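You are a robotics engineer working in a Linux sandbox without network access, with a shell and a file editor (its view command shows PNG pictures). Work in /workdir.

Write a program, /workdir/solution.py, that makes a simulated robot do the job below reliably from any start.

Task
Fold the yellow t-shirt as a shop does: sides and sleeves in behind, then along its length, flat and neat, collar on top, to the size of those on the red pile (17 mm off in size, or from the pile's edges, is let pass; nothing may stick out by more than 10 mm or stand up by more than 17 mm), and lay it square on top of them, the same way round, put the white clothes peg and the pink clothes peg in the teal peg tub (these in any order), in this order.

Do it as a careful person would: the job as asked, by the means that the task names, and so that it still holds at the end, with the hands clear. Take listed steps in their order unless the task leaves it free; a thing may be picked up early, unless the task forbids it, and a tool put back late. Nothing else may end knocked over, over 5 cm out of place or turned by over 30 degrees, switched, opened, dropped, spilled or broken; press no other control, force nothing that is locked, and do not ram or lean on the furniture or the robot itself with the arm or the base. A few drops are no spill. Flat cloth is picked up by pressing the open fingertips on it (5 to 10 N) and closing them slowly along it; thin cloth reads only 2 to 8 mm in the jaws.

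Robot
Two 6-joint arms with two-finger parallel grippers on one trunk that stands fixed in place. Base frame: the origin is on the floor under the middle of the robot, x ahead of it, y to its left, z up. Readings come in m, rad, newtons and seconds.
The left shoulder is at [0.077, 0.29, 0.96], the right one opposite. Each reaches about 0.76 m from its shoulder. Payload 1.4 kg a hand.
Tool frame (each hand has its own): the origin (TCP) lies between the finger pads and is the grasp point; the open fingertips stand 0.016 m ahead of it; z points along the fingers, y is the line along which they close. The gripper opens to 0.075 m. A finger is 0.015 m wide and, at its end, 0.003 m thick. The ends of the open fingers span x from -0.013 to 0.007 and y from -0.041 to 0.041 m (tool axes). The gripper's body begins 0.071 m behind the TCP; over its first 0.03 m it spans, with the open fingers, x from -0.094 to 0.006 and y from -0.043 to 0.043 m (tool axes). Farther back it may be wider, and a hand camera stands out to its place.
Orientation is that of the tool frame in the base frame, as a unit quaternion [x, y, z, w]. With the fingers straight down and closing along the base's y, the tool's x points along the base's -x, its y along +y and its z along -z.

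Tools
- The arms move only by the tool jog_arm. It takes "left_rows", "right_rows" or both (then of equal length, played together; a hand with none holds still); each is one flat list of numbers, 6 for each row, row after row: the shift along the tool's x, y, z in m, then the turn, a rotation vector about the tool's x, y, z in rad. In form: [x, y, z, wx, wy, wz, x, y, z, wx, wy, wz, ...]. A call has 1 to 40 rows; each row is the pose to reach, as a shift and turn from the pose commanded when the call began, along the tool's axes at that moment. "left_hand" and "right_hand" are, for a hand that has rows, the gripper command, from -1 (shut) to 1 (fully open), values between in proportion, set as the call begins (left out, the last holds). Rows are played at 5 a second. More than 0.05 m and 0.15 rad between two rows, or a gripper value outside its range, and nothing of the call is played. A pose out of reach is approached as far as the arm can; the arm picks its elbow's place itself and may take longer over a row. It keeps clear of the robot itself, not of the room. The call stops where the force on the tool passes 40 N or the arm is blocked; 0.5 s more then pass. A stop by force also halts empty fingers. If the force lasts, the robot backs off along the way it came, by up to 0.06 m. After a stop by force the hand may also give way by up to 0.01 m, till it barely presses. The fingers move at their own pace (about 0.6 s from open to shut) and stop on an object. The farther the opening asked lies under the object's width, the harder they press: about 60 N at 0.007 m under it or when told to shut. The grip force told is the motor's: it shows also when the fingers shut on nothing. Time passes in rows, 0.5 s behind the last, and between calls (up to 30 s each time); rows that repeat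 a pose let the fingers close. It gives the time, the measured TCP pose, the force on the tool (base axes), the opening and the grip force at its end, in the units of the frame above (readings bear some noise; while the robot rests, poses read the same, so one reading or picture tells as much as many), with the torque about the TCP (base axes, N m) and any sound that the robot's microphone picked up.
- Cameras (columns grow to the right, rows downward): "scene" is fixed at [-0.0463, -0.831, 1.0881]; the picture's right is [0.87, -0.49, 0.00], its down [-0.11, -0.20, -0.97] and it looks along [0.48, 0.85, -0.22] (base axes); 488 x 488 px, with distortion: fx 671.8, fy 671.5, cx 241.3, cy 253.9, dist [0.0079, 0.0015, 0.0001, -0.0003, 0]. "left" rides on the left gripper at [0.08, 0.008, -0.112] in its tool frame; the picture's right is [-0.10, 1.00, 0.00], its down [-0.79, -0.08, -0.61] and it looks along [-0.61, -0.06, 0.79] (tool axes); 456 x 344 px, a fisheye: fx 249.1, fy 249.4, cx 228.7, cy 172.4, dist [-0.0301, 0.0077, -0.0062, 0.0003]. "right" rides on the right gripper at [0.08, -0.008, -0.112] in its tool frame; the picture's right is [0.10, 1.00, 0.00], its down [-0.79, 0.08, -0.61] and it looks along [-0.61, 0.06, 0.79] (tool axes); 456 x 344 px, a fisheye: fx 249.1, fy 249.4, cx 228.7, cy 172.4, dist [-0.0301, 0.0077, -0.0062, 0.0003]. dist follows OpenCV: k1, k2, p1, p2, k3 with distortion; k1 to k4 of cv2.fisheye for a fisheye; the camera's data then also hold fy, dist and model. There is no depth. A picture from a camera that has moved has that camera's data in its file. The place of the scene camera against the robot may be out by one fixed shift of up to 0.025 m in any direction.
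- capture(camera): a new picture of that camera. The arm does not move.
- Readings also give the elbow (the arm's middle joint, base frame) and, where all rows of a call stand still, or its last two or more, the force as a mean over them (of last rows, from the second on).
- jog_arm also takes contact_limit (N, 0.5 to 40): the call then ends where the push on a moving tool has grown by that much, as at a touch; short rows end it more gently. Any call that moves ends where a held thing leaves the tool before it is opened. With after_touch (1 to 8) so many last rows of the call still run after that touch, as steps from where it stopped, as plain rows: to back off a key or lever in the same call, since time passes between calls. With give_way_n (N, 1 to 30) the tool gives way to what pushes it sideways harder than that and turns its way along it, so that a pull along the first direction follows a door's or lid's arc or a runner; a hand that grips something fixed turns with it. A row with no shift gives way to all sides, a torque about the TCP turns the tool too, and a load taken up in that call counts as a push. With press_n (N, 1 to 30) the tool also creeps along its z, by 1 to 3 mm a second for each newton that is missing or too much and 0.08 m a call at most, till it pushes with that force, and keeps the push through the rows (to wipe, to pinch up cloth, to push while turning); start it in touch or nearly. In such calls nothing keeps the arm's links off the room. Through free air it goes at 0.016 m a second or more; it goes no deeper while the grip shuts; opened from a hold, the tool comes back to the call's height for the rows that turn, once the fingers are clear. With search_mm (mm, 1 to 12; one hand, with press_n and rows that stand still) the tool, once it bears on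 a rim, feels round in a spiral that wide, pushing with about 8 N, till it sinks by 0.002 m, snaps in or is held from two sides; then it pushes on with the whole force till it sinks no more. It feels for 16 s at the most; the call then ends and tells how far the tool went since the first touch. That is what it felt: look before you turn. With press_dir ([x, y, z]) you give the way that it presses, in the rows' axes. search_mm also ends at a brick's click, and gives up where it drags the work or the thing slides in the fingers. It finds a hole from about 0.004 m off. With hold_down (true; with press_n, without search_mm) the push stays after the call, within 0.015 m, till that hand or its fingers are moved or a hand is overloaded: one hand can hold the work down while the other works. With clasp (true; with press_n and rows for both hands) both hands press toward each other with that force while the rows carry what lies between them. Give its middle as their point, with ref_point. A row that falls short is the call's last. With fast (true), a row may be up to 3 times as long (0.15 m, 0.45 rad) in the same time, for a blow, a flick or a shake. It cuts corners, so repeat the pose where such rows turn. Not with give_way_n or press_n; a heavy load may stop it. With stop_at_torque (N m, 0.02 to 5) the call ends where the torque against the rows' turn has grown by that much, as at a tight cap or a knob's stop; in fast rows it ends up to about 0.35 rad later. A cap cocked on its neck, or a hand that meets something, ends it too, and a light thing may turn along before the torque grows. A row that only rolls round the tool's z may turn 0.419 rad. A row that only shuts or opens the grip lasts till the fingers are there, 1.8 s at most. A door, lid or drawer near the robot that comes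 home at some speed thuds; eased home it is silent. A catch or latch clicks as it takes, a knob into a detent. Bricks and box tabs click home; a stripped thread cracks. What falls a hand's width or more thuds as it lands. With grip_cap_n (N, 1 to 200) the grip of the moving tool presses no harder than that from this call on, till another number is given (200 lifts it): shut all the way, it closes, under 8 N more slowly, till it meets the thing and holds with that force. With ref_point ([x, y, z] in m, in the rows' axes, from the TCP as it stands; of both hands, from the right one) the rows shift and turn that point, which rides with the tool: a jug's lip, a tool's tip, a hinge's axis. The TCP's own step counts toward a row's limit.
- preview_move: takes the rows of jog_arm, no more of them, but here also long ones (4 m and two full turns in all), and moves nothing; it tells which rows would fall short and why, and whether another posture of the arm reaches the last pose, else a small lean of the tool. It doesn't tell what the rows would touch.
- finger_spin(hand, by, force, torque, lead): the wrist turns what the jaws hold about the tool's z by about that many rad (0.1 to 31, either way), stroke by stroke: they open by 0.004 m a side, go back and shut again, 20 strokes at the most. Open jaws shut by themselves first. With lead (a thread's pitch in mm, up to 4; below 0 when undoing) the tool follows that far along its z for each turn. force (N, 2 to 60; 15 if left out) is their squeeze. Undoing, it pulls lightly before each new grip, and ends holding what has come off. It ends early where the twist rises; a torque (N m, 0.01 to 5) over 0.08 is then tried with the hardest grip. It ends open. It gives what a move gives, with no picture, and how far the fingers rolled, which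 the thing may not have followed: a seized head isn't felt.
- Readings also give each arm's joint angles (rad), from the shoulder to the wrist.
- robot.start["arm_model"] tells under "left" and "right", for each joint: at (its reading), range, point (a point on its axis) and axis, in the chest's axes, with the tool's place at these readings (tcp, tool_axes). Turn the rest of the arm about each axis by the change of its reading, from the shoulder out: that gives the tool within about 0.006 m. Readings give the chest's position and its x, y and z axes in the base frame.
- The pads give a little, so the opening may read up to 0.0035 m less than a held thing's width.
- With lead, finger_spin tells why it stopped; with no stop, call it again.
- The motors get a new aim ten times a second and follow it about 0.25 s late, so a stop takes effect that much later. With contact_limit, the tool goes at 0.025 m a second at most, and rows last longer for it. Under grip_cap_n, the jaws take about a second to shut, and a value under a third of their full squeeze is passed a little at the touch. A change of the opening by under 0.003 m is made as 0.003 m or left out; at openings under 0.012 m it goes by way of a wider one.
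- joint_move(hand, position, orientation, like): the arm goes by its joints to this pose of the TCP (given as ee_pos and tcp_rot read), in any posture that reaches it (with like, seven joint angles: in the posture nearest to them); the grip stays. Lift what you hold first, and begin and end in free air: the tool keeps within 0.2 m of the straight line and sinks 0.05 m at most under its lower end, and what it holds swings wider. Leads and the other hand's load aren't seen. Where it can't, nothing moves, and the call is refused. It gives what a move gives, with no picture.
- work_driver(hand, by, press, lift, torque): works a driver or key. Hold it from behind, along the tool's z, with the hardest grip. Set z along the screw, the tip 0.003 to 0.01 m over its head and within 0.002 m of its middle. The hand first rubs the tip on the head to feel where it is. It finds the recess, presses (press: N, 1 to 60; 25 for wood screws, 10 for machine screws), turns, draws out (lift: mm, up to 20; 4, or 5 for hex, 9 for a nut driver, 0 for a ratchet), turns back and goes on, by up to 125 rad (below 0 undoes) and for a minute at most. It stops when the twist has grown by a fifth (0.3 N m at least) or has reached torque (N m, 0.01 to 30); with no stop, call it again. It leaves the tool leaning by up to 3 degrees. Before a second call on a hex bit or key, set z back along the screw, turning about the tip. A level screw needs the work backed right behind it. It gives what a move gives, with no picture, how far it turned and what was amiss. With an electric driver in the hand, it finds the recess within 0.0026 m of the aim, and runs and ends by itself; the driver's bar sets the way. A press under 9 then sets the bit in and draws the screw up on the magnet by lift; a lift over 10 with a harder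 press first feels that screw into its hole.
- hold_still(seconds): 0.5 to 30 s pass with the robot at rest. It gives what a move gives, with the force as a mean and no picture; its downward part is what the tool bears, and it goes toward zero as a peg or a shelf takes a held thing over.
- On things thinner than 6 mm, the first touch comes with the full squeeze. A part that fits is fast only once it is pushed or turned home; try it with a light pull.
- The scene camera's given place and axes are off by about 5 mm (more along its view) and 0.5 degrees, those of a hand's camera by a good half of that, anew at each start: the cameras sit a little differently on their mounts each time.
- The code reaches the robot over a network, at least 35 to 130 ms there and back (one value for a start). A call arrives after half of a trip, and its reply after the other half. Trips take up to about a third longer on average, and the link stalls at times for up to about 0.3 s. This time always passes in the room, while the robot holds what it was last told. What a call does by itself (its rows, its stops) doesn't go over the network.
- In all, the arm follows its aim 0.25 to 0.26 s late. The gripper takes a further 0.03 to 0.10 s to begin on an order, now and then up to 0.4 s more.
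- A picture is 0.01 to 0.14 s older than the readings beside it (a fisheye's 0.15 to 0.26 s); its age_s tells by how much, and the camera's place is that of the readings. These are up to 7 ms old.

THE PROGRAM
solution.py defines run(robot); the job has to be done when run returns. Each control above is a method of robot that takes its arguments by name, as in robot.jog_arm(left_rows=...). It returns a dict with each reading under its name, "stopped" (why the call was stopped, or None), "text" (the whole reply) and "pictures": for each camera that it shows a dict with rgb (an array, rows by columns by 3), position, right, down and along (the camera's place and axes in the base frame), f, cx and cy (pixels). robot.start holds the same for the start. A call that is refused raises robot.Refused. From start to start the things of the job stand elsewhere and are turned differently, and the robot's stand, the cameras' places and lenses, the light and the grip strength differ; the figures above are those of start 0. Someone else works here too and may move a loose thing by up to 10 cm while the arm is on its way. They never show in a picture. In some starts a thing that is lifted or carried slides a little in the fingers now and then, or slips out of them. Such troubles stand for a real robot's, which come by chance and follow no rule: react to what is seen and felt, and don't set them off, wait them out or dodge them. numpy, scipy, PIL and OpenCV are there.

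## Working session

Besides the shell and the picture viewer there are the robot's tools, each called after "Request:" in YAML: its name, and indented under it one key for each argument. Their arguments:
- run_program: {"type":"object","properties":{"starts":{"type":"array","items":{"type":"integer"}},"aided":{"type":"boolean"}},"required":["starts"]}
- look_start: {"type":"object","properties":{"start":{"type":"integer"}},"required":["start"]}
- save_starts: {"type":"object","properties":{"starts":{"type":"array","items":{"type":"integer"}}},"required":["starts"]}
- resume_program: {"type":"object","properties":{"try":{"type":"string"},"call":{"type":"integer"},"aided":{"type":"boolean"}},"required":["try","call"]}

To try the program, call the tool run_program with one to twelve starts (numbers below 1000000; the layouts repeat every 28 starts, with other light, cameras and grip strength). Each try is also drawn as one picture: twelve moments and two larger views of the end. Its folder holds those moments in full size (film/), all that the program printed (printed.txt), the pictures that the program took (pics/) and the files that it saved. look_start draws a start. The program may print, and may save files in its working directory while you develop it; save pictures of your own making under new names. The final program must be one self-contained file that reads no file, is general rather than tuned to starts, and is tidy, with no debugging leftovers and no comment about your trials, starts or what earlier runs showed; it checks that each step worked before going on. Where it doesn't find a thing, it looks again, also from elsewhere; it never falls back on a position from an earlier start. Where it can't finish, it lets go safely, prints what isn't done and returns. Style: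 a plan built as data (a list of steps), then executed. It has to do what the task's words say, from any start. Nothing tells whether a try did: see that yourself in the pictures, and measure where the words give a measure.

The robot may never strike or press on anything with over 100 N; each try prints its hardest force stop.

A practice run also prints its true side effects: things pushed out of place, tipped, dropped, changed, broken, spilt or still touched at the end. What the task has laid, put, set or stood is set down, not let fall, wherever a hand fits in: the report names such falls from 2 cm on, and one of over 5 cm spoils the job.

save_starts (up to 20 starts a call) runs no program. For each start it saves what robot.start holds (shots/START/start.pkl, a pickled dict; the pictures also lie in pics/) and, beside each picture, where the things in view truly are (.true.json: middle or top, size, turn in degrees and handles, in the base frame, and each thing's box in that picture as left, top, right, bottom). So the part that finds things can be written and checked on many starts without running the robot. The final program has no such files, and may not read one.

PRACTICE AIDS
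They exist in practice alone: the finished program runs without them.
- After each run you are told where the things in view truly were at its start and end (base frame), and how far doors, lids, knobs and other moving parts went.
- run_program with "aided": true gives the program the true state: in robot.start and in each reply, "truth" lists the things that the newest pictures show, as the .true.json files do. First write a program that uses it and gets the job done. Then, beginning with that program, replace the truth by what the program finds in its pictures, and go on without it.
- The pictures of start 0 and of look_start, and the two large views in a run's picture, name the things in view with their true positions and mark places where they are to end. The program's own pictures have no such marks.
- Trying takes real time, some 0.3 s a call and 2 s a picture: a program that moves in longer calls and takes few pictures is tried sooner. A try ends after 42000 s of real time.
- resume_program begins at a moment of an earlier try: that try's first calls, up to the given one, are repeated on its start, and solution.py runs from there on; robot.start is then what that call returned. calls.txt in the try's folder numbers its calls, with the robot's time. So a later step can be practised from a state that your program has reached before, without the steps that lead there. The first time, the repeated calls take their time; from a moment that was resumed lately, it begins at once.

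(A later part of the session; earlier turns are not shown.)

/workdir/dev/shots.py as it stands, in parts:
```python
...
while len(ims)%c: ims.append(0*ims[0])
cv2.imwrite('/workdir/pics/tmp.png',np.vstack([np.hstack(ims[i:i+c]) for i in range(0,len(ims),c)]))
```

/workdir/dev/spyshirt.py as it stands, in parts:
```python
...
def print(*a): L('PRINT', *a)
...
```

```bash
cd /workdir; cat src/e_planner.py; grep -n "blocks(\|\.gap(\|\.room(" src/[h-y]*.py
```

```text
# ---------------------------------------------------------------- planning the arms' postures

BALLS = np.array([0.02, 0.03, 0.03, 0.05, 0.038, 0.027, 0.016, 0.048, 0.046, 0.06, 0.048, 0.045, 0.05, 0.04, 0.04, 0.04])
TRANSIT_ROWS, HOVER_HEIGHTS, HOVER_ASIDE = 7, (0.085, 0.05, 0.025, 0.01), (0.06, 0.025, 0.0, 0.0)
TOUCH_ROW = TRANSIT_ROWS + len(HOVER_HEIGHTS)
OPEN_ROW, HOLD_ROW = TOUCH_ROW + 1, TOUCH_ROW + 2


def bodies(base, q):
    """For many postures at once: the fingertips, the tool's y and z axes, and the centres of the arm's BALLS."""
    swing, lift, bend, tilt, yaw, roll = np.moveaxis(q[..., None], -2, 0)
    out = np.concatenate([np.cos(swing), np.sin(swing), 0 * swing], -1)
    side = out[..., [1, 0, 2]] * [-1, 1, 0]

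    def ray(angle):
        return np.sin(angle) * out + np.cos(angle) * UP

    elbow = base + SHOULDER * out + UPPER_ARM * ray(lift)
    knuckle = elbow + FOREARM * ray(lift + bend + FOREARM_BEND)
    back, ahead, under = -ray(lift + bend), ray(lift + bend + tilt), ray(lift + bend + tilt + np.pi / 2)
    wrist = knuckle + WRIST * ahead
    across, z = np.cos(yaw) * side + np.sin(yaw) * ahead, np.cos(yaw) * ahead - np.sin(yaw) * side
    x, y = np.cos(roll) * under + np.sin(roll) * across, np.cos(roll) * across - np.sin(roll) * under
    tip = wrist + TIP[0] * x + TIP[2] * z
    roots = tip - 0.03 * x - 0.07 * z
    return tip, y, z, np.stack([
        tip - 0.008 * x - 0.035 * z, roots + 0.033 * y, roots - 0.033 * y, wrist + 0.082 * z, wrist + 0.04 * z,
        tip + 0.08 * x - 0.13 * z, tip + 0.035 * x - 0.13 * z, wrist, wrist - 0.045 * under, knuckle,
        knuckle + 0.08 * back, knuckle + 0.16 * back, knuckle + 0.24 * back,
        *(base + share * (elbow - base) for share in (0.25, 0.5, 0.75))], -2)


class Block:
    """An upright box that the arms keep clear of."""

    def __init__(self, centre, turn, half, top):
        self.centre, self.turn, self.half, self.top = np.asarray(centre, float), turn, np.asarray(half, float), top

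    def beyond(self, places):
        return abs((np.asarray(places)[..., :2] - self.centre) @ rot_z(self.turn)[:2, :2]) - self.half

    def gap(self, places):
        """Signed distance of places (x, y) or points (x, y, z)."""
        over = self.beyond(places)
        if np.shape(places)[-1] == 3:
            over = np.concatenate([over, places[..., 2:] - self.top], -1)
        return norm(np.maximum(over, 0)) + np.minimum(over.max(-1), 0)


TRUNK = [Block((0.0, 0.0), 0.0, (0.158, 0.445), 0.897), Block((0.0, 0.0), 0.0, (0.03, 0.03), 2.0)]


class Grasp:
    """How the open fingers take hold, and the `least` that they then hold.

    They touch down with `force`, `slide` on over the table, and shut while the hand moves on by `scoop`. To let go they
    open by `release`. The hand gives other things a `berth`.
    """

    def __init__(self, opening, force, least, release, scoop=0.0, slide=0.0, berth=0.012):
        self.opening, self.force, self.least, self.release = opening, force, least, release
        self.scoop, self.slide, self.berth = scoop, slide, berth


class Way:
    """Where a hand's fingertips are to be row by row, the direction in which they close, and their lean that way.

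    `twist`, `tilt` and `slack` say by how much the closing, the pointing and the place may comfortably be off.
    """

    def __init__(self, places, closing, twist, lean=0.0, tilt=0.8, slack=0.001):
        self.places = np.array(places, float)
        self.closing, self.twist, self.lean, self.tilt, self.slack = (np.broadcast_to(v, len(self.places)).astype(float)
                                                                      for v in (closing, twist, lean, tilt, slack))
        self.pointing = np.c_[(heading(self.closing) * np.sin(self.lean)).T, -np.cos(self.lean)]

    @classmethod
    def like(cls, places, tool, slack):
        """A way on which the hand keeps this orientation."""
        way = cls(places, angle_of(np.cross(UP, tool[:, 0]) if abs(tool[2, 1]) > 0.7 else tool[:, 1]), 0.2, 0.0, 0.3, slack)
        way.pointing[:] = tool[:, 2]
        return way

    def with_approach(self, grasp, side):
        """The way with an approach before it that comes down from the arm's own `side`."""
        first, inward = np.r_[np.zeros(HOLD_ROW, int), :len(self.places)], heading(self.closing[0])
        way = Way(*(v[first] for v in (self.places, self.closing, self.twist, self.lean, self.tilt, self.slack)))
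        way.places[:HOLD_ROW] -= grasp.scoop * np.r_[inward * np.cos(self.lean[0]), np.sin(self.lean[0])]
        way.places[:OPEN_ROW, :2] -= grasp.slide * inward
        way.places[:TOUCH_ROW, 2] += np.r_[[0.15] * TRANSIT_ROWS, HOVER_HEIGHTS]
        way.places[TRANSIT_ROWS:TOUCH_ROW, 1] += side * np.array(HOVER_ASIDE)
        way.slack[TRANSIT_ROWS:TOUCH_ROW] += 0.2 * np.array(HOVER_ASIDE)
        way.twist[:TRANSIT_ROWS] = way.tilt[:TRANSIT_ROWS] = way.slack[:TRANSIT_ROWS] = 9.0
        return way


class Course:
    """Joint tracks along the hands' ways that keep within the joints' ranges and clear of everything.

    With a `grasp`, they begin with the approach that it needs.
    """

    def __init__(self, ways, blocks, grasp=None):
        self.arms, self.blocks, self.grasp = list(ways), blocks, grasp
        self.ways = [way.with_approach(grasp, arm.sign * (len(ways) - 1)) if grasp else way for arm, way in ways.items()]
        self.length, self.row = len(self.ways[0].places), HOLD_ROW if grasp else 0
        rows = np.arange(self.length)[:, None]
        self.transit = (rows < TRANSIT_ROWS) & bool(grasp)
        self.berth = np.minimum(grasp.berth if grasp else 0.012, [0.012] * 2 + [1.0] * 7) + 0.02 * self.transit
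        self.level = (rows == TOUCH_ROW) & bool(grasp and not grasp.slide)
        self.pressing = self.level & bool(grasp and grasp.force)
        self.stiffness = np.where((rows > TOUCH_ROW) & (rows <= HOLD_ROW) & self.pressing.any(), 200.0, 25.0)
        self.start = np.concatenate([arm.aim + arm.joint_error(arm.aim) for arm in self.arms])
        self.idle = [bodies(arm.partner.base, arm.partner.aim)[3] for arm in self.arms]
        guesses = itertools.product(*(self.guesses(arm, way) for arm, way in zip(self.arms, self.ways)))
        rough = min((self.improve(np.hstack(guess), 7) for guess in guesses), key=lambda result: result[0])
        self.cost, q = self.improve(rough[1], 25)
        jumps = np.diff(q[self.row:], axis=0, prepend=q[[self.row]] if grasp else self.start[None])
        between_rows = self.strains((q + np.r_[q[:1], q[:-1]]) / 2)[0][:, -len(BALLS):] * ~self.transit
        self.fault = max(abs(self.strains(q)[0]).max(), abs(jumps).max() / 0.12, 0.7 * between_rows.max())
        self.sound = self.fault < 5
        self.tracks = {arm: np.array([row - arm.joint_error(row) for row in q[:, 6 * i:6 * i + 6]])
                       for i, arm in enumerate(self.arms)}

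    def part(self, rows):
        return {arm: np.array([np.interp(rows, np.arange(self.length), joint) for joint in track.T]).T
                for arm, track in self.tracks.items()}

    def guesses(self, arm, way):
        bearings = np.unwrap([arm.bearing(p) for p in way.places])
        rolls = np.unwrap(bearings + np.pi / 2 - way.closing, period=np.pi) * (way.twist.min() < 3)
        wanted = (rolls.max() + rolls.min()) / 2 if self.grasp else rolls[0] - arm.aim[5]
        rolls -= np.pi * np.round(wanted / np.pi)
        other = rolls - np.pi * np.sign(rolls.mean() + 1e-9)
        leans = np.clip((arm.distance(way.places) - 0.42) * 3, 0, 1.3) + 3 * np.maximum(way.places[:, 2] - 0.95, 0)
        options = [rolls] + [other] * bool(self.grasp and abs(other).max() < 2.4)
        if way.lean.min() > 1.2:
            sides = (-1, 1) if self.grasp else np.sign(arm.aimed_pose()[1][2:, 1])
            bearings, leans, options = way.closing, way.lean, np.outer(sides, np.full(self.length, np.pi / 2))
        if not self.grasp:
            yield np.tile(arm.aim, (self.length, 1))
        for option in options:
            q = np.array([inverse(arm.base, p, tool_frame(bearing, min(lean, 1.7), roll))
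                          for p, bearing, lean, roll in zip(way.places, bearings, leans, np.clip(option, -1.9, 1.9))])
            if self.grasp:
                q[:TRANSIT_ROWS] = np.linspace(arm.aim, q[0], TRANSIT_ROWS + 1)[1:]
            yield np.clip(q, JOINT_LOW + 0.1, JOINT_HIGH)

    def strains(self, q):
        """What must hold and what is only wished for, each scaled so that 1 is slight."""
        musts, wishes, balls = [], [], []
        for i, (arm, way) in enumerate(zip(self.arms, self.ways)):
            joints = q[..., 6 * i:6 * i + 6]
            read = joints - arm.error[:6]
            tip, y, z, centres = bodies(arm.base + arm.error[22:25], joints)
            balls.append(np.stack([centres, bodies(arm.base, read)[3]]))
            hand = balls[-1][..., 1:10, :]
            gaps = [block.gap(hand[0]) - self.berth for block in self.blocks] + [block.gap(hand[1]) - 0.032 for block in TRUNK]
            gaps = np.min(gaps + [hand[0][..., 2] - TABLE - 0.002, norm(hand[1] - arm.base) - 0.082], 0) - BALLS[1:10]
            musts += [(tip - way.places) / way.slack[:, None], np.minimum(gaps, 0) / 0.002,
                      np.maximum(TABLE + 0.1 - tip[..., 2:], 0) * self.transit / 0.005,
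                      (read - np.clip(read, JOINT_LOW, JOINT_HIGH)) / 0.005, y[..., 2:] * self.level / 0.015,
                      np.maximum(z[..., 2:] + 0.69, 0) * self.pressing / 0.01,
                      np.maximum(0.85 - read[..., 2:3], 0) * self.pressing / 0.06]
            astray = y[..., 0] * np.sin(way.closing) - y[..., 1] * np.cos(way.closing)
            wishes += [np.stack([astray, 0.7 * (y * way.pointing).sum(-1)], -1) / way.twist[:, None],
                       (z - way.pointing) / way.tilt[:, None], np.maximum(1.2 - read[..., 2:3], 0) / 0.35]
        one, other = (balls + self.idle)[:2]
        gaps = (norm(one[..., None, :] - other[..., None, :, :]) - BALLS - BALLS[:, None]).min((0, -1))
        musts.append(np.maximum(0.028 + 0.05 * self.transit - gaps, 0) / 0.002)
        wishes.append(np.maximum(0.06 - gaps, 0) / 0.03)
        return np.concatenate(musts, -1), np.concatenate(wishes, -1)

    def improve(self, q, rounds):
        """Damped Gauss-Newton on the strains and on the tracks' roughness."""
        count, width = q.shape
        stiffness, damping = np.r_[self.stiffness, [[0.0]]], 30.0

        def cost_of(track):
            steps = np.diff(track, axis=0, prepend=self.start[None])
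            return sum((part**2).sum() for part in self.strains(track)) + (self.stiffness * steps**2).sum()

        cost = cost_of(q)
        for _ in range(rounds):
            strain = np.concatenate(self.strains(q + 1e-5 * np.eye(width + 1, width, -1)[:, None]), -1)
            change = ((strain[1:] - strain[0]) * 1e5).transpose(1, 0, 2)
            steps = np.diff(q, axis=0, prepend=self.start[None], append=q[-1:])
            slope = (change @ strain[0][..., None])[..., 0] - np.diff(stiffness * steps, axis=0)
            squares, bands = change @ change.transpose(0, 2, 1), np.zeros((width + 1, count, width))
            for k in range(width):
                bands[k, :, :width - k] = np.diagonal(squares, k, 1, 2)
            bands[width] = -stiffness[1:]
            diagonal = bands[0] + stiffness[:-1] + stiffness[1:]
            for _ in range(6):
                bands[0] = diagonal + damping
                trial = q - solveh_banded(bands.reshape(width + 1, -1), slope.ravel(), lower=True).reshape(q.shape)
                gain = cost - cost_of(trial)
                damping *= 0.4 if gain > 0 else 8
                if gain > 0:
                    q, cost = trial, cost - gain
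                    break
            if gain < 0.02:
                break
        return cost, q


src/h_hands.py:40:            course = Course(ways, self.scene.blocks(but), grasp)
src/h_hands.py:47:        return all(min(peg.gap(way.places).min(), peg.gap(way.places[TOUCH_ROW]) - spread) > 0.012
src/h_hands.py:106:        self.rig.play(Course(ways, self.scene.blocks(*PEGS)).tracks, dict.fromkeys(arms, opening))
src/j_spread.py:27:            cost = np.maximum(cost, worry(scene.room(spots(place), "pile") - 0.025, 0.008))
src/j_spread.py:29:        cost += 5 * np.sqrt(worry(np.min([pile.gap(spots(place)) for place in self.cloth], 0) - 0.02, 0.008))
src/j_spread.py:30:        cost += np.minimum(worry(scene.room(spots(self.touchdown))), 10)
src/j_spread.py:31:        cost += worry(np.min([small.gap(spots(place)) for small in scene.blocks("pile", "others")
src/j_spread.py:33:        cost += sum(worry(scene.room(spots(place)), 0.01) for place in self.room)
src/j_spread.py:35:            cost += worry(arms[side].spare_reach(spots(place), 0.03) - 0.03, 0.04) + worry(TRUNK[0].gap(spots(place)) - 0.08)
src/j_spread.py:37:            cost += worry(arms[side].spare_reach(spots(end), 0.0) - 0.03, 0.01) + worry(scene.gap(spots(end)) - 0.05, 0.012)
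src/j_spread.py:40:            cost += worry(scene.gap(wrist)) * np.clip((far - 0.55) / 0.2, 0, 1)
src/j_spread.py:41:            cost += worry(np.maximum(0.67 - far, TRUNK[0].gap(spots(end)) - 0.11), 0.006)
src/j_spread.py:43:                cost += worry(TRUNK[0].gap(place) - 0.07) + worry(scene.things["others"].gap(place) - 0.06)
src/j_spread.py:46:            cost += worry(scene.gap(spots(place)) - 0.045, 0.012) + worry(pile.gap(spots(place)) - 0.02, 0.004)
src/j_spread.py:191:        if not known and self.scene.things["pile"].gap(sight.outline.centre) < 0:
src/l_stack.py:55:        room = self.scene.room(corners.reshape(-1, 2), "pile").reshape(4, -1)
src/l_stack.py:57:        early = np.minimum(block.gap(rim) - 0.01, 0).min(0) * np.clip(block.gap(places) / 0.03, 0, 1)
src/l_stack.py:60:        boarding = np.exp(-(block.gap(centres) / 0.03)**2)
src/l_stack.py:77:        gaps = np.minimum.accumulate(self.scene.things["pile"].gap(self.places))
src/l_stack.py:114:        course = Course(haul.ways(short, place[2] - TABLE - WEDGE_HEIGHT), self.scene.blocks())
src/l_stack.py:157:            gap = min((block.gap(balls) - BALLS)[:, :10].min() for block in self.scene.blocks() + TRUNK)
src/l_stack.py:187:                gaps = np.min([self.scene.things["pile"].gap(view.ground(red[:, ::-1], height))
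src/m_pegs.py:18:        heights = 0.025 + np.max([np.interp(block.gap(places), (0.045, 0.1), (block.top - TABLE, 0))
src/m_pegs.py:19:                                  for block in self.scene.blocks()], 0)
src/m_pegs.py:51:        return Course(ways, self.scene.blocks(name) + [grown], PEG_GRASP).sound
src/m_pegs.py:59:        room = np.min([scene.room(spots(x, y), name) for x, y in rim], 0)
src/m_pegs.py:89:            elsewhere = np.minimum(scene.things[name].gap(seen), scene.survey.margin(seen)) > 0.015
src/m_pegs.py:90:            if np.sum(elsewhere & (scene.gap(seen, *SIZES) > 0.03)) > 150:
src/m_pegs.py:100:        found = {name: places[colours.in_tub[name] & (tub.gap(places) < -0.004)] for name in PEGS}
src/m_pegs.py:116:        at = np.clip(view.pixels(around[tub.gap(around[:, :2]) < 0]), 0, [455, 343]).astype(int)[:, ::-1]
```

```bash
cd /workdir; cat src/m_pegs.py; cat src/y_plan.py; cat dev/parks.py; sed -n 1,200p dev/off.py | grep -n "def scene_of" -A22
```

```text
# ---------------------------------------------------------------- the pegs

PEG_GRASP, CRAMPED_PEG_GRASP = (Grasp(0.045, 0.0, 0.006, 0.03, berth=berth) for berth in (0.012, -0.004))


class Pegs:
    """Moves the clothes pegs out of the shirt's way, and later into their tub."""

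    def __init__(self, rig, scene, hands):
        self.rig, self.scene, self.hands = rig, scene, hands
        self.parked = dict.fromkeys(PEGS, False)

    def ways(self, arm, peg, place, turn, height, twist=0.06):
        """The way of a peg to this place, no higher than the things between require."""
        swing = arm.bearing(place) - arm.bearing(peg.centre)
        places = np.linspace(peg.centre, place, 12)
        closings = peg.turn + np.pi / 2 + np.linspace(0, swing + wrap(turn - peg.turn - swing, np.pi), len(places))
        heights = 0.025 + np.max([np.interp(block.gap(places), (0.045, 0.1), (block.top - TABLE, 0))
                                  for block in self.scene.blocks()], 0)
        stops = [(peg.centre, 0.0, closings[0], twist), *zip(places, heights, closings, np.linspace(0.3, 0.15, len(places))),
                 (place, height, closings[-1], 0.1)]
        return ways_through({arm: [station(*stop, tilt=0.4) for stop in stops]}, np.r_[0.02, [0.03] * 11, 0.013])

    def shift(self, name, options, may_lower=lambda view: True):
        """Takes the peg along the first of the ways that can be followed; True if it was set down at its end."""
        hands, (options, again) = self.hands, itertools.tee(options)
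        course = hands.plan(options, PEG_GRASP, name) or hands.plan(again, CRAMPED_PEG_GRASP, name)
        if course is None:
            raise Trouble(f"the {name} is out of reach")
        if not hands.take(course):
            return False
        arm, places = course.arms[0], course.ways[0].places
        overhead = np.flatnonzero(norm(places[:, :2] - places[-1, :2]) < 0.001)[0]
        arrived = hands.follow(course, overhead) and may_lower(self.rig.snap(arm)) and hands.follow(course)
        if not arrived and arm.width > HOLDS_CLOTH:
            hands.advance(course, HOLD_ROW)
        self.scene.survey.places[name] = arm.pose()[0][:2]
        hands.let_go([arm], PEG_GRASP.release)
        return arrived

    def intrusion(self, places):
        """How far these places lie within the part of the table that the shirt needs."""
        along = left_of(heading(self.scene.survey.table[0]))
        return (places - self.scene.pile.origin) @ along

    def can_fetch(self, arm, name, place, turn):
        """Whether the peg could be taken from this place once the shirt lies on the pile."""
        pile, tub = self.scene.things["pile"], self.scene.things["tub"]
        grown = Block(pile.centre, pile.turn, pile.half + 0.005, pile.top + FLAT_PACKET + STANDING_UP)
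        ways = self.ways(arm, Block(place, turn, (0.0, 0.0), TABLE), tub.centre, tub.turn, 0.07)
        return Course(ways, self.scene.blocks(name) + [grown], PEG_GRASP).sound

    def parking(self, name, peg):
        """Ways to free spots beside the pile or the tub; first to those from which the peg is easily fetched."""
        scene = self.scene
        spots = scene.spots(0.01, np.arange(0, np.pi, 0.2))
        spots = spots[(self.intrusion(spots.origin) < 0.2) & (scene.survey.margin(spots.origin) > 0.03)]
        rim = ((-0.04, 0), (0.04, 0), (0, -0.035), (0, 0.035), (0, 0), *itertools.product((-0.03, 0.03), (-0.015, 0.015)))
        room = np.min([scene.room(spots(x, y), name) for x, y in rim], 0)
        cost = worry(-self.intrusion(spots.origin) - 0.03, 0.04) + worry(room - 0.012, 0.008)
        for choosy, arm in itertools.product((True, False), self.rig.by_distance(scene.things["tub"].centre)):
            reach = arm.spare_pinch(spots.origin, spots.turn + np.pi / 2, 0.0)
            costs = np.where((room > 0.004) & (reach > 0), cost + worry(reach - 0.02, 0.01), np.inf)
            for _ in range(16):
                if np.isfinite(costs).any():
                    spot = spots[costs.argmin()]
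                    costs[(norm(spots.origin - spot.origin) < 0.03) & (abs(spots.turn - spot.turn) < 0.7)] = np.inf
                    if not choosy or self.can_fetch(arm, name, spot.origin, spot.turn):
                        yield self.ways(arm, peg, spot.origin, spot.turn, 0.002)

    def park(self, name):
        for turn in range(5):
            peg = self.scene.locate(name)
            aside = self.intrusion(peg.centre) < (0.1 if self.parked[name] else 0.0)
            if aside and (turn > 1 or any(self.can_fetch(arm, name, peg.centre, peg.turn) for arm in self.rig.arms)):
                return
            self.parked[name] = self.shift(name, self.parking(name, peg))
        raise Trouble(f"the {name} could not be moved aside")

    def clear_away(self, *names):
        """Lays these pegs down where the shirt will not sweep over them."""
        for name in names:
            self.park(name)

    def strays(self, sight):
        """The pegs that are seen beside the shirt, but not partly under it, and not where they were."""
        scene = self.scene
        for name, seen in sight.pegs.items():
            elsewhere = np.minimum(scene.things[name].gap(seen), scene.survey.margin(seen)) > 0.015
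            if np.sum(elsewhere & (scene.gap(seen, *SIZES) > 0.03)) > 150:
                whole = max(cv2.minAreaRect(np.float32(seen * 1000))[1]) > 60
                if whole or norm(seen[::5, None] - sight.outline.points).min() > 0.008:
                    yield name

    def contents(self, tub):
        """Where in the tub the pegs that it holds are seen."""
        grid = Grid(tub.centre, 0.07, 0.001)
        view = next(self.rig.look_round(self.rig.by_distance(tub.centre)[0], disc(tub.centre, 0.07), 1))
        colours, places = Colours(rectify(view, grid, 0.015)[0]), grid.all_places()
        found = {name: places[colours.in_tub[name] & (tub.gap(places) < -0.004)] for name in PEGS}
        return {name: seen.mean(0) for name, seen in found.items() if len(seen) > 150}

    def into_tub(self, peg, tub, contents):
        """Ways into the emptier half of the tub, the deepest first."""
        inside = Frame(tub.centre, tub.turn)
        half = inside(0.0, -np.copysign(0.01, sum(inside.local(place)[1] for place in contents.values())))
        for height, twist in itertools.product((0.01, 0.02, 0.035, 0.05), (0.06, 0.35)):
            for arm in self.rig.by_distance(tub.centre):
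                nearer = inside(np.clip(inside.local(arm.base[:2]), [-0.012, -0.008], [0.012, 0.008]))
                for place in (half, nearer):
                    yield self.ways(arm, peg, place, tub.turn, height, twist)

    def tub_is_below(self, view):
        tub = self.scene.things["tub"]
        around = on_plane(disc(tub.centre, 0.06), 0.03)
        at = np.clip(view.pixels(around[tub.gap(around[:, :2]) < 0]), 0, [455, 343]).astype(int)[:, ::-1]
        seen = clear_pixels(view.arm.side, False)[tuple(at.T)]
        return seen.sum() < 8 or Colours(view.image()).table[tuple(at[seen].T)].mean() < 0.3

    def put_in_tub(self, name):
        for _ in range(6):
            tub = self.scene.locate("tub")
            contents = self.contents(tub)
            if name in contents:
                del self.scene.things[name]
                return
            self.shift(name, self.into_tub(self.scene.locate(name), tub, contents), self.tub_is_below)
        raise Trouble(f"the {name} could not be put into the tub")


# ---------------------------------------------------------------- the plan

MOST_FRESH_STARTS, MOST_MISSES = 30, 2


class Step:
    """One step of the plan. If it fails, the plan goes on from the step named `otherwise`, or ends."""

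    def __init__(self, name, action, *arguments, otherwise=None):
        self.name, self.action, self.arguments, self.otherwise = name, action, arguments, otherwise


def make_plan(rig):
    scene = Scene(rig)
    hands, eyes = Hands(rig, scene), Eyes(rig, scene)
    pegs = Pegs(rig, scene, hands)
    spreader = Spreader(rig, scene, hands, eyes, pegs)
    folder = Folder(rig, scene, hands, eyes, spreader)
    stacker = Stacker(rig, scene, hands, eyes, folder)
    inspector = Inspector(rig, scene, folder, stacker)
    find, spread = "find the things", "spread the shirt"
    return [Step(find, scene.explore, otherwise=find),
            Step("move the pegs out of the way", pegs.clear_away, *PEGS, otherwise=spread),
            Step(spread, spreader.spread, otherwise=spread),
            Step("fold in the first side", folder.fold_first_side, otherwise=spread),
            Step("fold in the second side", folder.fold_second_side, otherwise=spread),
            Step("fold in the second sleeve", folder.fold_second_sleeve, otherwise=spread),
            Step("fold it along its length", folder.fold_length, otherwise=spread),
            Step("lay it on the pile", stacker.stack, otherwise=spread),
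            Step("see that it lies neat on the pile", inspector.inspect, otherwise=spread),
            *(Step(f"put the {peg} in the tub", pegs.put_in_tub, peg) for peg in PEGS)]


def execute(plan, rig):
    """Does the steps in their order; gives those that are not done."""
    names, index, fresh_starts, misses = [step.name for step in plan], 0, 0, 0
    while index < len(plan):
        step = plan[index]
        try:
            step.action(*step.arguments)
            index, misses = index + 1, 0
        except (Trouble, ValueError, TypeError, IndexError) as trouble:
            print(f"{step.name}: {trouble}")
            if isinstance(trouble, Miss) and misses < MOST_MISSES:
                misses += 1
            elif step.otherwise and fresh_starts < MOST_FRESH_STARTS and rig.time < PATIENCE:
                index, fresh_starts, misses = names.index(step.otherwise), fresh_starts + 1, 0
            else:
                break
    return names[index:]


def run(robot):
    rig = Rig(robot)
    left_undone = execute(make_plan(rig), rig)
    for arm in rig.arms:
        rig.rest(arm)
    print("Not done: " + ", ".join(left_undone) if left_undone else "Done.")
import sys; argv=sys.argv; sys.argv=argv[:1]
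exec(open('/workdir/dev/mock.py').read().split('def to_packet')[0])
ns={}
for f in sorted(glob.glob('/workdir/dev/scene/*.pkl'),key=lambda f:int(os.path.basename(f)[:-4])):
    n=int(os.path.basename(f)[:-4]); ns[n%28]=n
ims=[]
for l in sorted(ns):
    if argv[2:] and str(l) not in argv[2:]: continue
    sc=scene_of(ns[l]); rig=sc.rig; hands=Hands(rig,sc); pg=Pegs(rig,sc,hands); out=[]; sc.things['pile'].top=TABLE+PILE_HEIGHT
    g=Grid((0.45,0.05),0.55,0.005)
    if argv[1]=='new':
      old={p:sc.things.pop(p) for p in PEGS}
      for name in PEGS:
        peg=sc.things[name]=old[name]; LOG.clear()
        c=hands.plan(pg.parking(name,peg),PEG_GRASP,name)
        if c is None: out.append('none'); continue
        w=c.ways[0]; p=w.places[-1,:2]
        sc.things[name]=Block(p,w.closing[-1]-np.pi/2,peg.half,peg.top); out.append('%.2f %s room %.0f n%d'%(pg.intrusion(p),c.arms[0].side[0],1000*sc.room(p,name),len(LOG)))
    sc.things['pile'].top+=FLAT_PACKET+STANDING_UP
    im=draw_scene(sc,g); cv2.putText(im,str(l),(3,14),0,.5,(255,255,255)); ims.append(im)
    for name in PEGS:
        LOG.clear(); a,b=itertools.tee(pg.into_tub(sc.things[name],sc.things['tub'],{}))
        c=hands.plan(a,PEG_GRASP,name) or hands.plan(b,CRAMPED_PEG_GRASP,name); out.append('%d %s'%(len(LOG),LOG[-1])); del sc.things[name]
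    print(l,ns[l],out,flush=True)
save('tmp',tile(ims,7))
23:def scene_of(n):
24-    if not _RIG: _RIG.append(Rig(_Robot))
25-    sc=Scene(_RIG[0]); D = pickle.load(open('/workdir/dev/scene/%d.pkl' % n, 'rb')); sc.rig.left.error, sc.rig.right.error = D['errors']; sc.survey.table, sc.survey.places, sc.shirt = D['table'], D['places'], disc(D['heap'], .17)
26-    sc.pile = Frame(*D['pile']); sc.things = {k: Block(**b) for k, b in D['things'].items()}
27-    for a in sc.rig.arms: a.aim=a.rest_joints()
28-    return sc
29-def draw_scene(sc,g):
30-    P=g.all_places(); im=np.zeros(P.shape[:2]+(3,),np.uint8); im[sc.survey.margin(P)>0]=(60,80,110)
31-    for k,b in list(sc.things.items())+[('t',TRUNK[0])]: im[b.gap(P)<0]={'pile':(190,50,50),'tub':(0,150,130)}.get(k,(130,130,130))
32-    for a in sc.rig.arms: cv2.circle(im,tuple(g.pixels(a.base).astype(int)),int(.65/g.cell),(0,160,0))
33-    return im
34-def sight_at(look,h=None):
35-    g=Grid(look['c'],.4,.0015); im,seen=top_view(views_of(look),g,look['h'] if h is None else h); c=Colours(im); s=Sight(Outline(ndimage.binary_opening(c.shirt&seen,iterations=2),g),c,seen); s.im=im; s.g=g; return s
```

```bash
cd /workdir; ls shots | wc -l; ls shots | sort -n | tr '\n' ' '; ls runs/069_start374 | head; ls runs/069_start374/film; python3 - <<'E'
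import glob,cv2,numpy as np
ims=[]
for d in sorted(glob.glob('runs/069_start*/')):
    f=sorted(glob.glob(d+'film/*'))
    im=cv2.imread(f[0]); im=cv2.resize(im,(400,int(400*im.shape[0]/im.shape[1]))); cv2.putText(im,d[-4:-1],(5,20),0,.7,(0,0,255),2); ims.append(im)
rows=[np.hstack(ims[i:i+4]) for i in range(0,12,4)]
cv2.imwrite('pics/tmp.png',np.vstack(rows))
E
```

```text
28
0 1 2 3 4 5 6 7 8 9 10 11 12 13 14 15 16 17 18 19 20 21 22 23 24 25 26 27 calls.txt
film
film.png
log.txt
look01.png
look02.png
look03.png
look04.png
look05.png
look06.png
00_0s.png
01_46s.png
02_97s.png
03_156s.png
04_251s.png
05_400s.png
06_559s.png
07_695s.png
08_837s.png
09_1008s.png
10_1192s.png
11_1439s.png
```

View /workdir/pics/tmp.png

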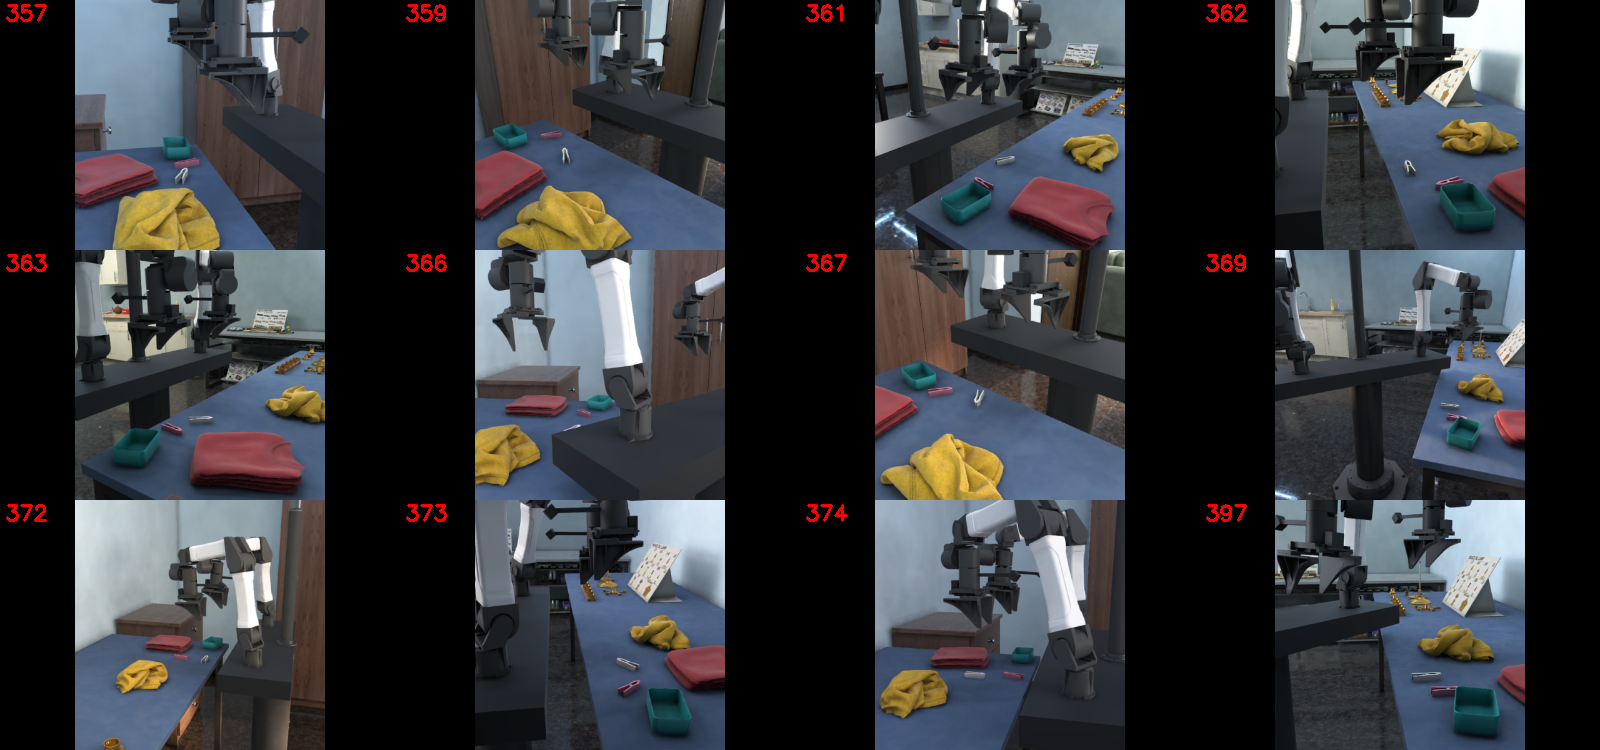

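```bash
cd /workdir; sed -n 20,48p src/f_shapes.py; sed -n 178,186p src/d_survey.py; grep -n "HOLD\b" src/l_stack.py; grep -n "def load_scene" -A12 dev/*.py | head -40; python3 - <<'E'
import pickle,glob
for f in sorted(glob.glob('dev/scene/*.pkl'))[:6]:
    D=pickle.load(open(f,'rb')); print(f,D['table'].round(3))
E
```

```text
class Frame:
    """Where a pattern lies on the table, or many such places at once."""

    def __init__(self, origin, turn):
        self.origin, self.turn = np.asarray(origin, float), turn
        self.across, self.up = self.axes = np.array([heading(turn).T, heading(turn + np.pi / 2).T])

    def __call__(self, *local):
        local = np.squeeze(local)
        return self.origin + local[..., :1] * self.across + local[..., 1:] * self.up

    def __getitem__(self, index):
        return Frame(self.origin[index], self.turn[index])

    def local(self, places):
        return (places - self.origin) @ self.axes.T


class Outline(Line):
    """The rim of the largest patch of a mask."""

    def __init__(self, mask, grid):
        contours = cv2.findContours(mask.astype(np.uint8), cv2.RETR_EXTERNAL, cv2.CHAIN_APPROX_NONE)[0]
        contour = max(contours, key=cv2.contourArea)
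        self.grid, self.area = grid, cv2.contourArea(contour) * grid.cell**2
        self.mask = cv2.drawContours(np.zeros(mask.shape, np.uint8), [contour], 0, 1, -1)
        rim = ndimage.gaussian_filter1d(grid.places(contour[:, 0]), 0.002 / grid.cell, axis=0, mode="wrap")
        raise Trouble("the table and the things on it could not be measured")

    def margin(self, places):
        """How far inside the table's edges these places are."""
        inward = heading(self.table[0])
        depth, along = places @ inward, places @ left_of(inward)
        return np.minimum(np.minimum(depth - self.table[1], self.table[3] - depth), along - self.table[2])


8:HOLD, TAIL, TRAIL = np.array([0.07, -0.08]), 2.3, -1.0
30:    def __init__(self, scene, arm, start, entry, twist=0.0, hold=HOLD):
92:        self.hold = HOLD
96:        self.hold = np.clip(self.hold - 0.4 * np.clip(offset, -0.018, 0.018), HOLD - 0.015, HOLD + 0.015)
dev/spyon.py:28:def load_scene(sc, n):
dev/spyon.py-29-    D = pickle.load(open('/workdir/dev/scene/%d.pkl' % n, 'rb')); sc.rig.left.error, sc.rig.right.error = D['errors']; sc.survey.table, sc.survey.places, sc.shirt = D['table'], D['places'], disc(D['heap'], .17)
dev/spyon.py-30-    sc.pile = Frame(*D['pile']); sc.things = {k: Block(**b) for k, b in D['things'].items()}
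dev/scene/0.pkl [-0.027  0.321 -0.352  1.03   0.02 ]
dev/scene/1.pkl [-0.016  0.271 -0.299  0.986  0.012]
dev/scene/100.pkl [ 0.802  0.216 -0.647  0.935  0.022]
dev/scene/104.pkl [-0.01   0.264 -0.397  0.975  0.007]
dev/scene/11.pkl [ 0.775  0.163 -0.687  0.881  0.026]
dev/scene/111.pkl [-0.001  0.254 -0.498  0.964  0.023]
```

```bash
cd /workdir; cat src/l_stack.py
```

```text
# ---------------------------------------------------------------- onto the pile

WEDGE = Grasp(0.072, 1.5, 0.004, 0.05, slide=0.078)
WEDGE_HEIGHT, WEDGE_LEAN, WEDGE_INSET = 0.036, 1.35, (-0.028, 0.052)
SQUARE = np.array([(-0.5, -0.5), (0.5, -0.5), (0.5, 0.5), (-0.5, 0.5)])

# The hauled packet, in its own frame: where it is held, the direction of its tail, and that in which it runs straight.
HOLD, TAIL, TRAIL = np.array([0.07, -0.08]), 2.3, -1.0
TRAIL_LENGTH, TWIST_GAIN, TAIL_AREA = 0.186, 5.7, 0.027
STEERING_KNOTS, BOARDING_LIFT = (0.0, 0.1, 0.2, 0.29, 0.38, 0.47, 0.6, 0.8), ((0.05, 0.1), (0.0, 0.04))
HAUL_STEP, HAUL_LEAN = 0.015, {1: 1.18, -1: WEDGE_LEAN}

# A look at the hauled packet, so far `short` of the end. Its tail should then lie at this `height`, so far `behind` the
# hand; of what it is off, these `shares` along and across remain in the end, and it tells of so much `turn` a metre.
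Watch = collections.namedtuple("Watch", "short height behind shares turn")
WATCHES = (Watch(0.085, 0.03, 0.12, (0.25, 0.35), 2.5), Watch(0.015, 0.051, 0.14, (0.7, 0.25), 0.0))


def excess(values, limit):
    return np.maximum(values - limit, 0)


class Haul:
    """The way on which the packet, trailing behind the hand like a cart, comes to lie square on the pile.

    As it boards, it heads for the pile's middle, for a pull off the middle would turn the topmost shirt. `start` has the
    hand's place and the packet's turn. The fingers point `entry` to the left of that turn, and at first by `twist` more.
    """

    def __init__(self, scene, arm, start, entry, twist=0.0, hold=HOLD):
        self.scene, self.arm, self.start, self.entry, self.twist, self.hold = scene, arm, start, entry, twist, hold
        distance, limits = norm(scene.pile(hold) - start.origin) + 0.001, np.array([1.5, 0.6, 0.6] + [1.35] * 6 + [1.65] * 2)
        guesses = ([distance] + [0] * 10, [distance + 0.25, -0.5, -0.2, -0.8, -0.3, 0, -1, -1, 0.7, 1, 1],
                   [distance + 0.65, -0.5, -0.1, -0.8, 0, -0.3, -0.6, -0.6, 0, 1.5, 1.5])
        best = min((least_squares(self.faults, guess, x_scale=[0.1, 0.3, 0.3] + [1] * 8, max_nfev=50,
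                                  bounds=(np.r_[0, -limits[1:]], limits)) for guess in guesses), key=lambda fit: fit.cost)
        self.cost, self.length, (self.places, self.turns, self.pointings) = best.cost, best.x[0], self.trace(best.x)

    def trace(self, controls):
        """From its length, the hand's twists and the steering: the hand's places, the packet's turns, the hand's turns."""
        gone = np.linspace(0, controls[0], 37)
        steps, to_go = np.diff(gone, prepend=0), gone[::-1]
        twists = np.interp(to_go, (0.0, 0.15, 0.3), (controls[2] / 3, controls[2], controls[1]))
        twists = self.twist + (twists - self.twist) * np.minimum(gone / 0.06, 1)
        steering = np.interp(to_go, STEERING_KNOTS, controls[3:])
        rates = np.sin(steering) / TRAIL_LENGTH + twists * np.interp(to_go, (0.02, 0.06), (0, TWIST_GAIN))
        turns = self.start.turn + np.cumsum(steps * rates)
        places = self.start.origin + np.cumsum((steps * heading(turns - steps * rates / 2 + TRAIL + steering)).T, 0)
        return places, turns, turns + self.entry + twists

    def faults(self, controls):
        pile, block, arm = self.scene.pile, self.scene.things["pile"], self.arm
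        places, turns, pointings = self.trace(controls)
        corners = np.array([Frame(places, turns)(corner - self.hold) for corner in SQUARE * FOLDED])
        room = self.scene.room(corners.reshape(-1, 2), "pile").reshape(4, -1)
        rim = np.r_[corners, (corners + np.roll(corners, 1, 0)) / 2]
        early = np.minimum(block.gap(rim) - 0.01, 0).min(0) * np.clip(block.gap(places) / 0.03, 0, 1)
        centres, wrists = corners.mean(0), places - 0.18 * heading(pointings).T
        levers = (left_of((centres - pile.origin).T).T * unit(np.gradient(centres, axis=0) + 1e-9)).sum(1)
        boarding = np.exp(-(block.gap(centres) / 0.03)**2)
        return np.r_[(corners[:, -1] - pile(SQUARE * FOLDED)).ravel() / 0.006, early / 0.02,
                     boarding**2 * excess(abs(levers), 0.05) / 0.006, boarding * excess(wrap(turns - pile.turn), 0.55) / 0.2,
                     controls / [0.3, 0.25, 0.13, 1.0, 1.1, 1.3, 1.4, 1.5, 1.5, 1.3, 1.3], np.diff(controls[3:]) / 1.5,
                     excess(abs(controls[3:5]), 0.3) / 0.19, excess(controls[-2:], 1.3) / 0.12, excess(arm.distance(wrists), 0.565) / 0.02,
                     excess(abs(wrap(pointings - angle_of((wrists - arm.base[:2]).T))), 1.5) / 0.2,
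                     np.minimum(room - np.minimum(room[:, :1], 0.01), 0).min(0) / 0.036]

    def turn_at(self, short):
        return np.interp(self.length - short, np.linspace(0, self.length, len(self.turns)), self.turns)

    def ways(self, short=0.0, lift=0.0):
        """The way of the hand, now up by `lift`, till `short` before its end.

        Held high, the packet drags less on the pile. The left hand's camera rides over the packet, so that hand leans less.
        """
        gone = np.linspace(0, self.length, len(self.places))
        gaps = np.minimum.accumulate(self.scene.things["pile"].gap(self.places))
        heights = np.interp(gaps, (0.05, 0.11), (1, 0)) * (PILE_HEIGHT + np.interp(gone[::-1], *BOARDING_LIFT))
        heights = np.r_[lift, np.minimum(heights, lift + gone)[1:]]
        leans = np.interp(gone + lift, (0.0, 0.04), (WEDGE_LEAN, HAUL_LEAN[self.arm.sign]))
        stations = np.array([station(place, WEDGE_HEIGHT + height, pointing, 0.1, lean, 0.1)
                             for place, height, pointing, lean in zip(self.places, heights, self.pointings, leans)])
        shortened = [np.interp(gone * (1 - short / self.length), gone, column) for column in stations.T]
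        return ways_through({self.arm: np.transpose(shortened)}, HAUL_STEP)


class Stacker:
    """Takes the right corner of the fold between level fingers and draws the packet over the table and onto the pile."""

    def __init__(self, rig, scene, hands, eyes, folder):
        self.rig, self.scene, self.hands, self.eyes, self.folder = rig, scene, hands, eyes, folder
        self.hold = HOLD

    def allow_for(self, offset):
        """Aims the next haul against the offset with which this packet came to lie."""
        self.hold = np.clip(self.hold - 0.4 * np.clip(offset, -0.018, 0.018), HOLD - 0.015, HOLD + 0.015)

    def tail_place(self, arm, tail, watch):
        """The middle of the packet's far part, in a frame that points from the hand to it; None if the hand hides it."""
        views = self.rig.look_at(arm.partner, disc(tail(watch.behind, 0.0), 0.14), 1)
        sight = self.eyes.sight(views, tail.origin, watch.height)
        if sight is None or tail.local(views[0].position[:2])[0] < 0.05:
            return None
        grid = sight.outline.grid
        cells, count = tail.local(grid.all_places()[sight.outline.mask > 0]), int(TAIL_AREA / grid.cell**2)
        return cells[np.argsort(-cells[:, 0])[:count]].mean(0) if len(cells) >= count else None

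    def advance(self, arm, turn, entry, stray, short):
        """Hauls on till `short` of the end, the packet's tail lying off by `stray`; gives the packet's turn there."""
        place, tool = arm.aimed_pose()
        haul = Haul(self.scene, arm, Frame(place[:2], turn), entry, wrap(angle_of(tool[:, 2]) - entry - turn),
                    Frame(self.hold, TAIL)(-stray))
        short = min(short, 0.9 * haul.length)
        course = Course(haul.ways(short, place[2] - TABLE - WEDGE_HEIGHT), self.scene.blocks())
        if course.fault > 12 or not self.hands.follow(course):
            raise Trouble("the folded shirt could not be drawn onto the pile")
        return haul.turn_at(short)

    def draw(self, arm, turn):
        """Goes in ever shorter legs, each planned anew from where the packet is seen to be."""
        entry, stray = wrap(angle_of(arm.aimed_pose()[1][:, 2]) - turn), np.zeros(2)
        for watch in WATCHES:
            turn = self.advance(arm, turn, entry, stray, watch.short)
            seen = self.tail_place(arm, Frame(arm.aimed_pose()[0][:2], turn + TAIL), watch)
            off = np.zeros(2) if seen is None else np.clip(seen - (watch.behind, 0.0) - stray, -0.03, 0.03)
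            stray, turn, entry = stray + off * watch.shares, turn + off[1] * watch.turn, entry - off[1] * watch.turn
        self.advance(arm, turn, entry, stray, 0.0)

    def stack(self):
        self.scene.find_pile()
        packet = self.folder.measure(self.folder.packet.frame, 0.0)
        rim = packet.frame.local(packet.outline.points)
        corner = np.minimum(packet.size * SQUARE[1], rim[(rim @ SQUARE[1]).argmax()] + 0.004)
        start = Frame(packet.frame(corner + WEDGE_INSET), packet.frame.turn)
        hauls = [Haul(self.scene, arm, start, ALONG + askew) for askew in (0.15, -0.1, -0.35) for arm in self.rig.arms]
        hauls.sort(key=lambda haul: haul.cost + (4 * (haul.entry - ALONG) + 5) * haul.arm.sign)
        arm = self.folder.take((haul.ways() for haul in hauls), WEDGE).arms[0]
        try:
            self.draw(arm, start.turn)
        finally:
            self.hands.let_go([arm], WEDGE.release, WEDGE.slide)


class Inspector:
    """Measures the folded shirt on the pile."""

    def __init__(self, rig, scene, folder, stacker):
        self.rig, self.scene, self.folder, self.stacker = rig, scene, folder, stacker

    def stoops(self):
        """Tracks that bring a hand's camera down to look level over the pile, each with its arm and its ease."""
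        for arm, facing, side in itertools.product(self.rig.arms, np.arange(-2.4, 2.4, 0.1), (-1, 1)):
            tool = tool_frame(facing, 1.1, side * ALONG)
            place = self.scene.pile.origin - 0.31 * heading(facing - 0.44 * side) - (tool @ arm.mount[0])[:2]
            track = np.array([arm.joints_for(above(place, height), tool) for height in (0.16, 0.12, 0.08, 0.045, 0.027)])
            balls = bodies(arm.base, track + arm.error[:6])[3]
            gap = min((block.gap(balls) - BALLS)[:, :10].min() for block in self.scene.blocks() + TRUNK)
            ease = min(gap / 0.03, (track - JOINT_LOW).min() / 0.1, (JOINT_HIGH - track).min() / 0.1)
            if ease > 1 and self.scene.on_table(place):
                yield arm, track, min(ease, 2) - abs(track[-1, 4])

    def thickness(self):
        """How high the packet stands above the pile; 0 where no camera can get down beside it."""
        if not (stoops := list(self.stoops())):
            return 0.0
        arm, track, _ = max(stoops, key=lambda stoop: stoop[2])
        self.rig.rest(*self.rig.arms)
        self.rig.swing({arm: track[0]}, {arm: 0.0}, floor=0.16)
        self.rig.play({arm: track}, settle=2)
        view, centre = self.rig.snap(arm), self.scene.pile.origin
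        if not self.rig.play({arm: track[::-1]}):
            self.rig.recover(arm)
        heights = np.arange(0, 0.08, 0.0005)
        places = centre + np.outer(np.arange(-0.15, 0.15, 0.001), left_of(unit(centre - view.position[:2])))
        at = view.pixels(np.array([on_plane(places, PILE_HEIGHT + height) for height in heights])).astype(np.float32)
        colours = Colours(cv2.remap(view.image() * view.clear()[..., None], at, None, cv2.INTER_CUBIC).clip(0))
        patches = ndimage.label(ndimage.binary_opening(colours.shirt | colours.print, iterations=3))[0]
        return heights[(patches == 1 + np.bincount(patches.ravel())[1:].argmax()).any(1)].max() + 0.0025

    def pile_shift(self):
        """How far red cloth shows outside the box that the pile filled before the packet came."""
        shift = 0.0
        for view in self.scene.shirt_views:
            things = Colours(view.image()).things
            red = np.argwhere(ndimage.binary_opening(things["pile"] & ~things["pink peg"] & view.clear(), iterations=2))
            if len(red):
                gaps = np.min([self.scene.things["pile"].gap(view.ground(red[:, ::-1], height))
                               for height in np.linspace(0, PILE_HEIGHT, 5)], 0)
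                shift = max(shift, np.percentile(np.r_[0, gaps[gaps < 0.05]], 99))
        return shift

    def flaws(self, packet):
        """What may be amiss, each with the share that it takes of what is let pass."""
        pile = self.scene.pile
        rim = pile.local(packet.outline.points)
        yield "is not of the pile's size", abs([packet.size, packet.bounds] - FOLDED).max() / OFF_SIZE
        yield "lies off the pile's edges", abs([rim.max(0), -rim.min(0)] - FOLDED / 2).max() / OFF_SIZE
        yield "lies askew", abs(wrap(packet.frame.turn - pile.turn)) * norm(FOLDED / 2) / OFF_SIZE
        yield "has pushed the pile askew", self.pile_shift() / OFF_SIZE
        yield "has a part that sticks out", (packet.bulge - 0.0015) / STICKING_OUT
        yield "has a part that stands up", (self.thickness() - FLAT_PACKET) / STANDING_UP

    def inspect(self):
        packet = self.folder.measure(self.scene.pile, PILE_HEIGHT)
        self.stacker.allow_for(self.scene.pile.local(packet.frame.origin))
        for flaw, share in self.flaws(packet):
            if share > self.folder.leeway():
                raise Trouble(f"the folded shirt {flaw}")
        self.scene.things["pile"].top += FLAT_PACKET + STANDING_UP
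```

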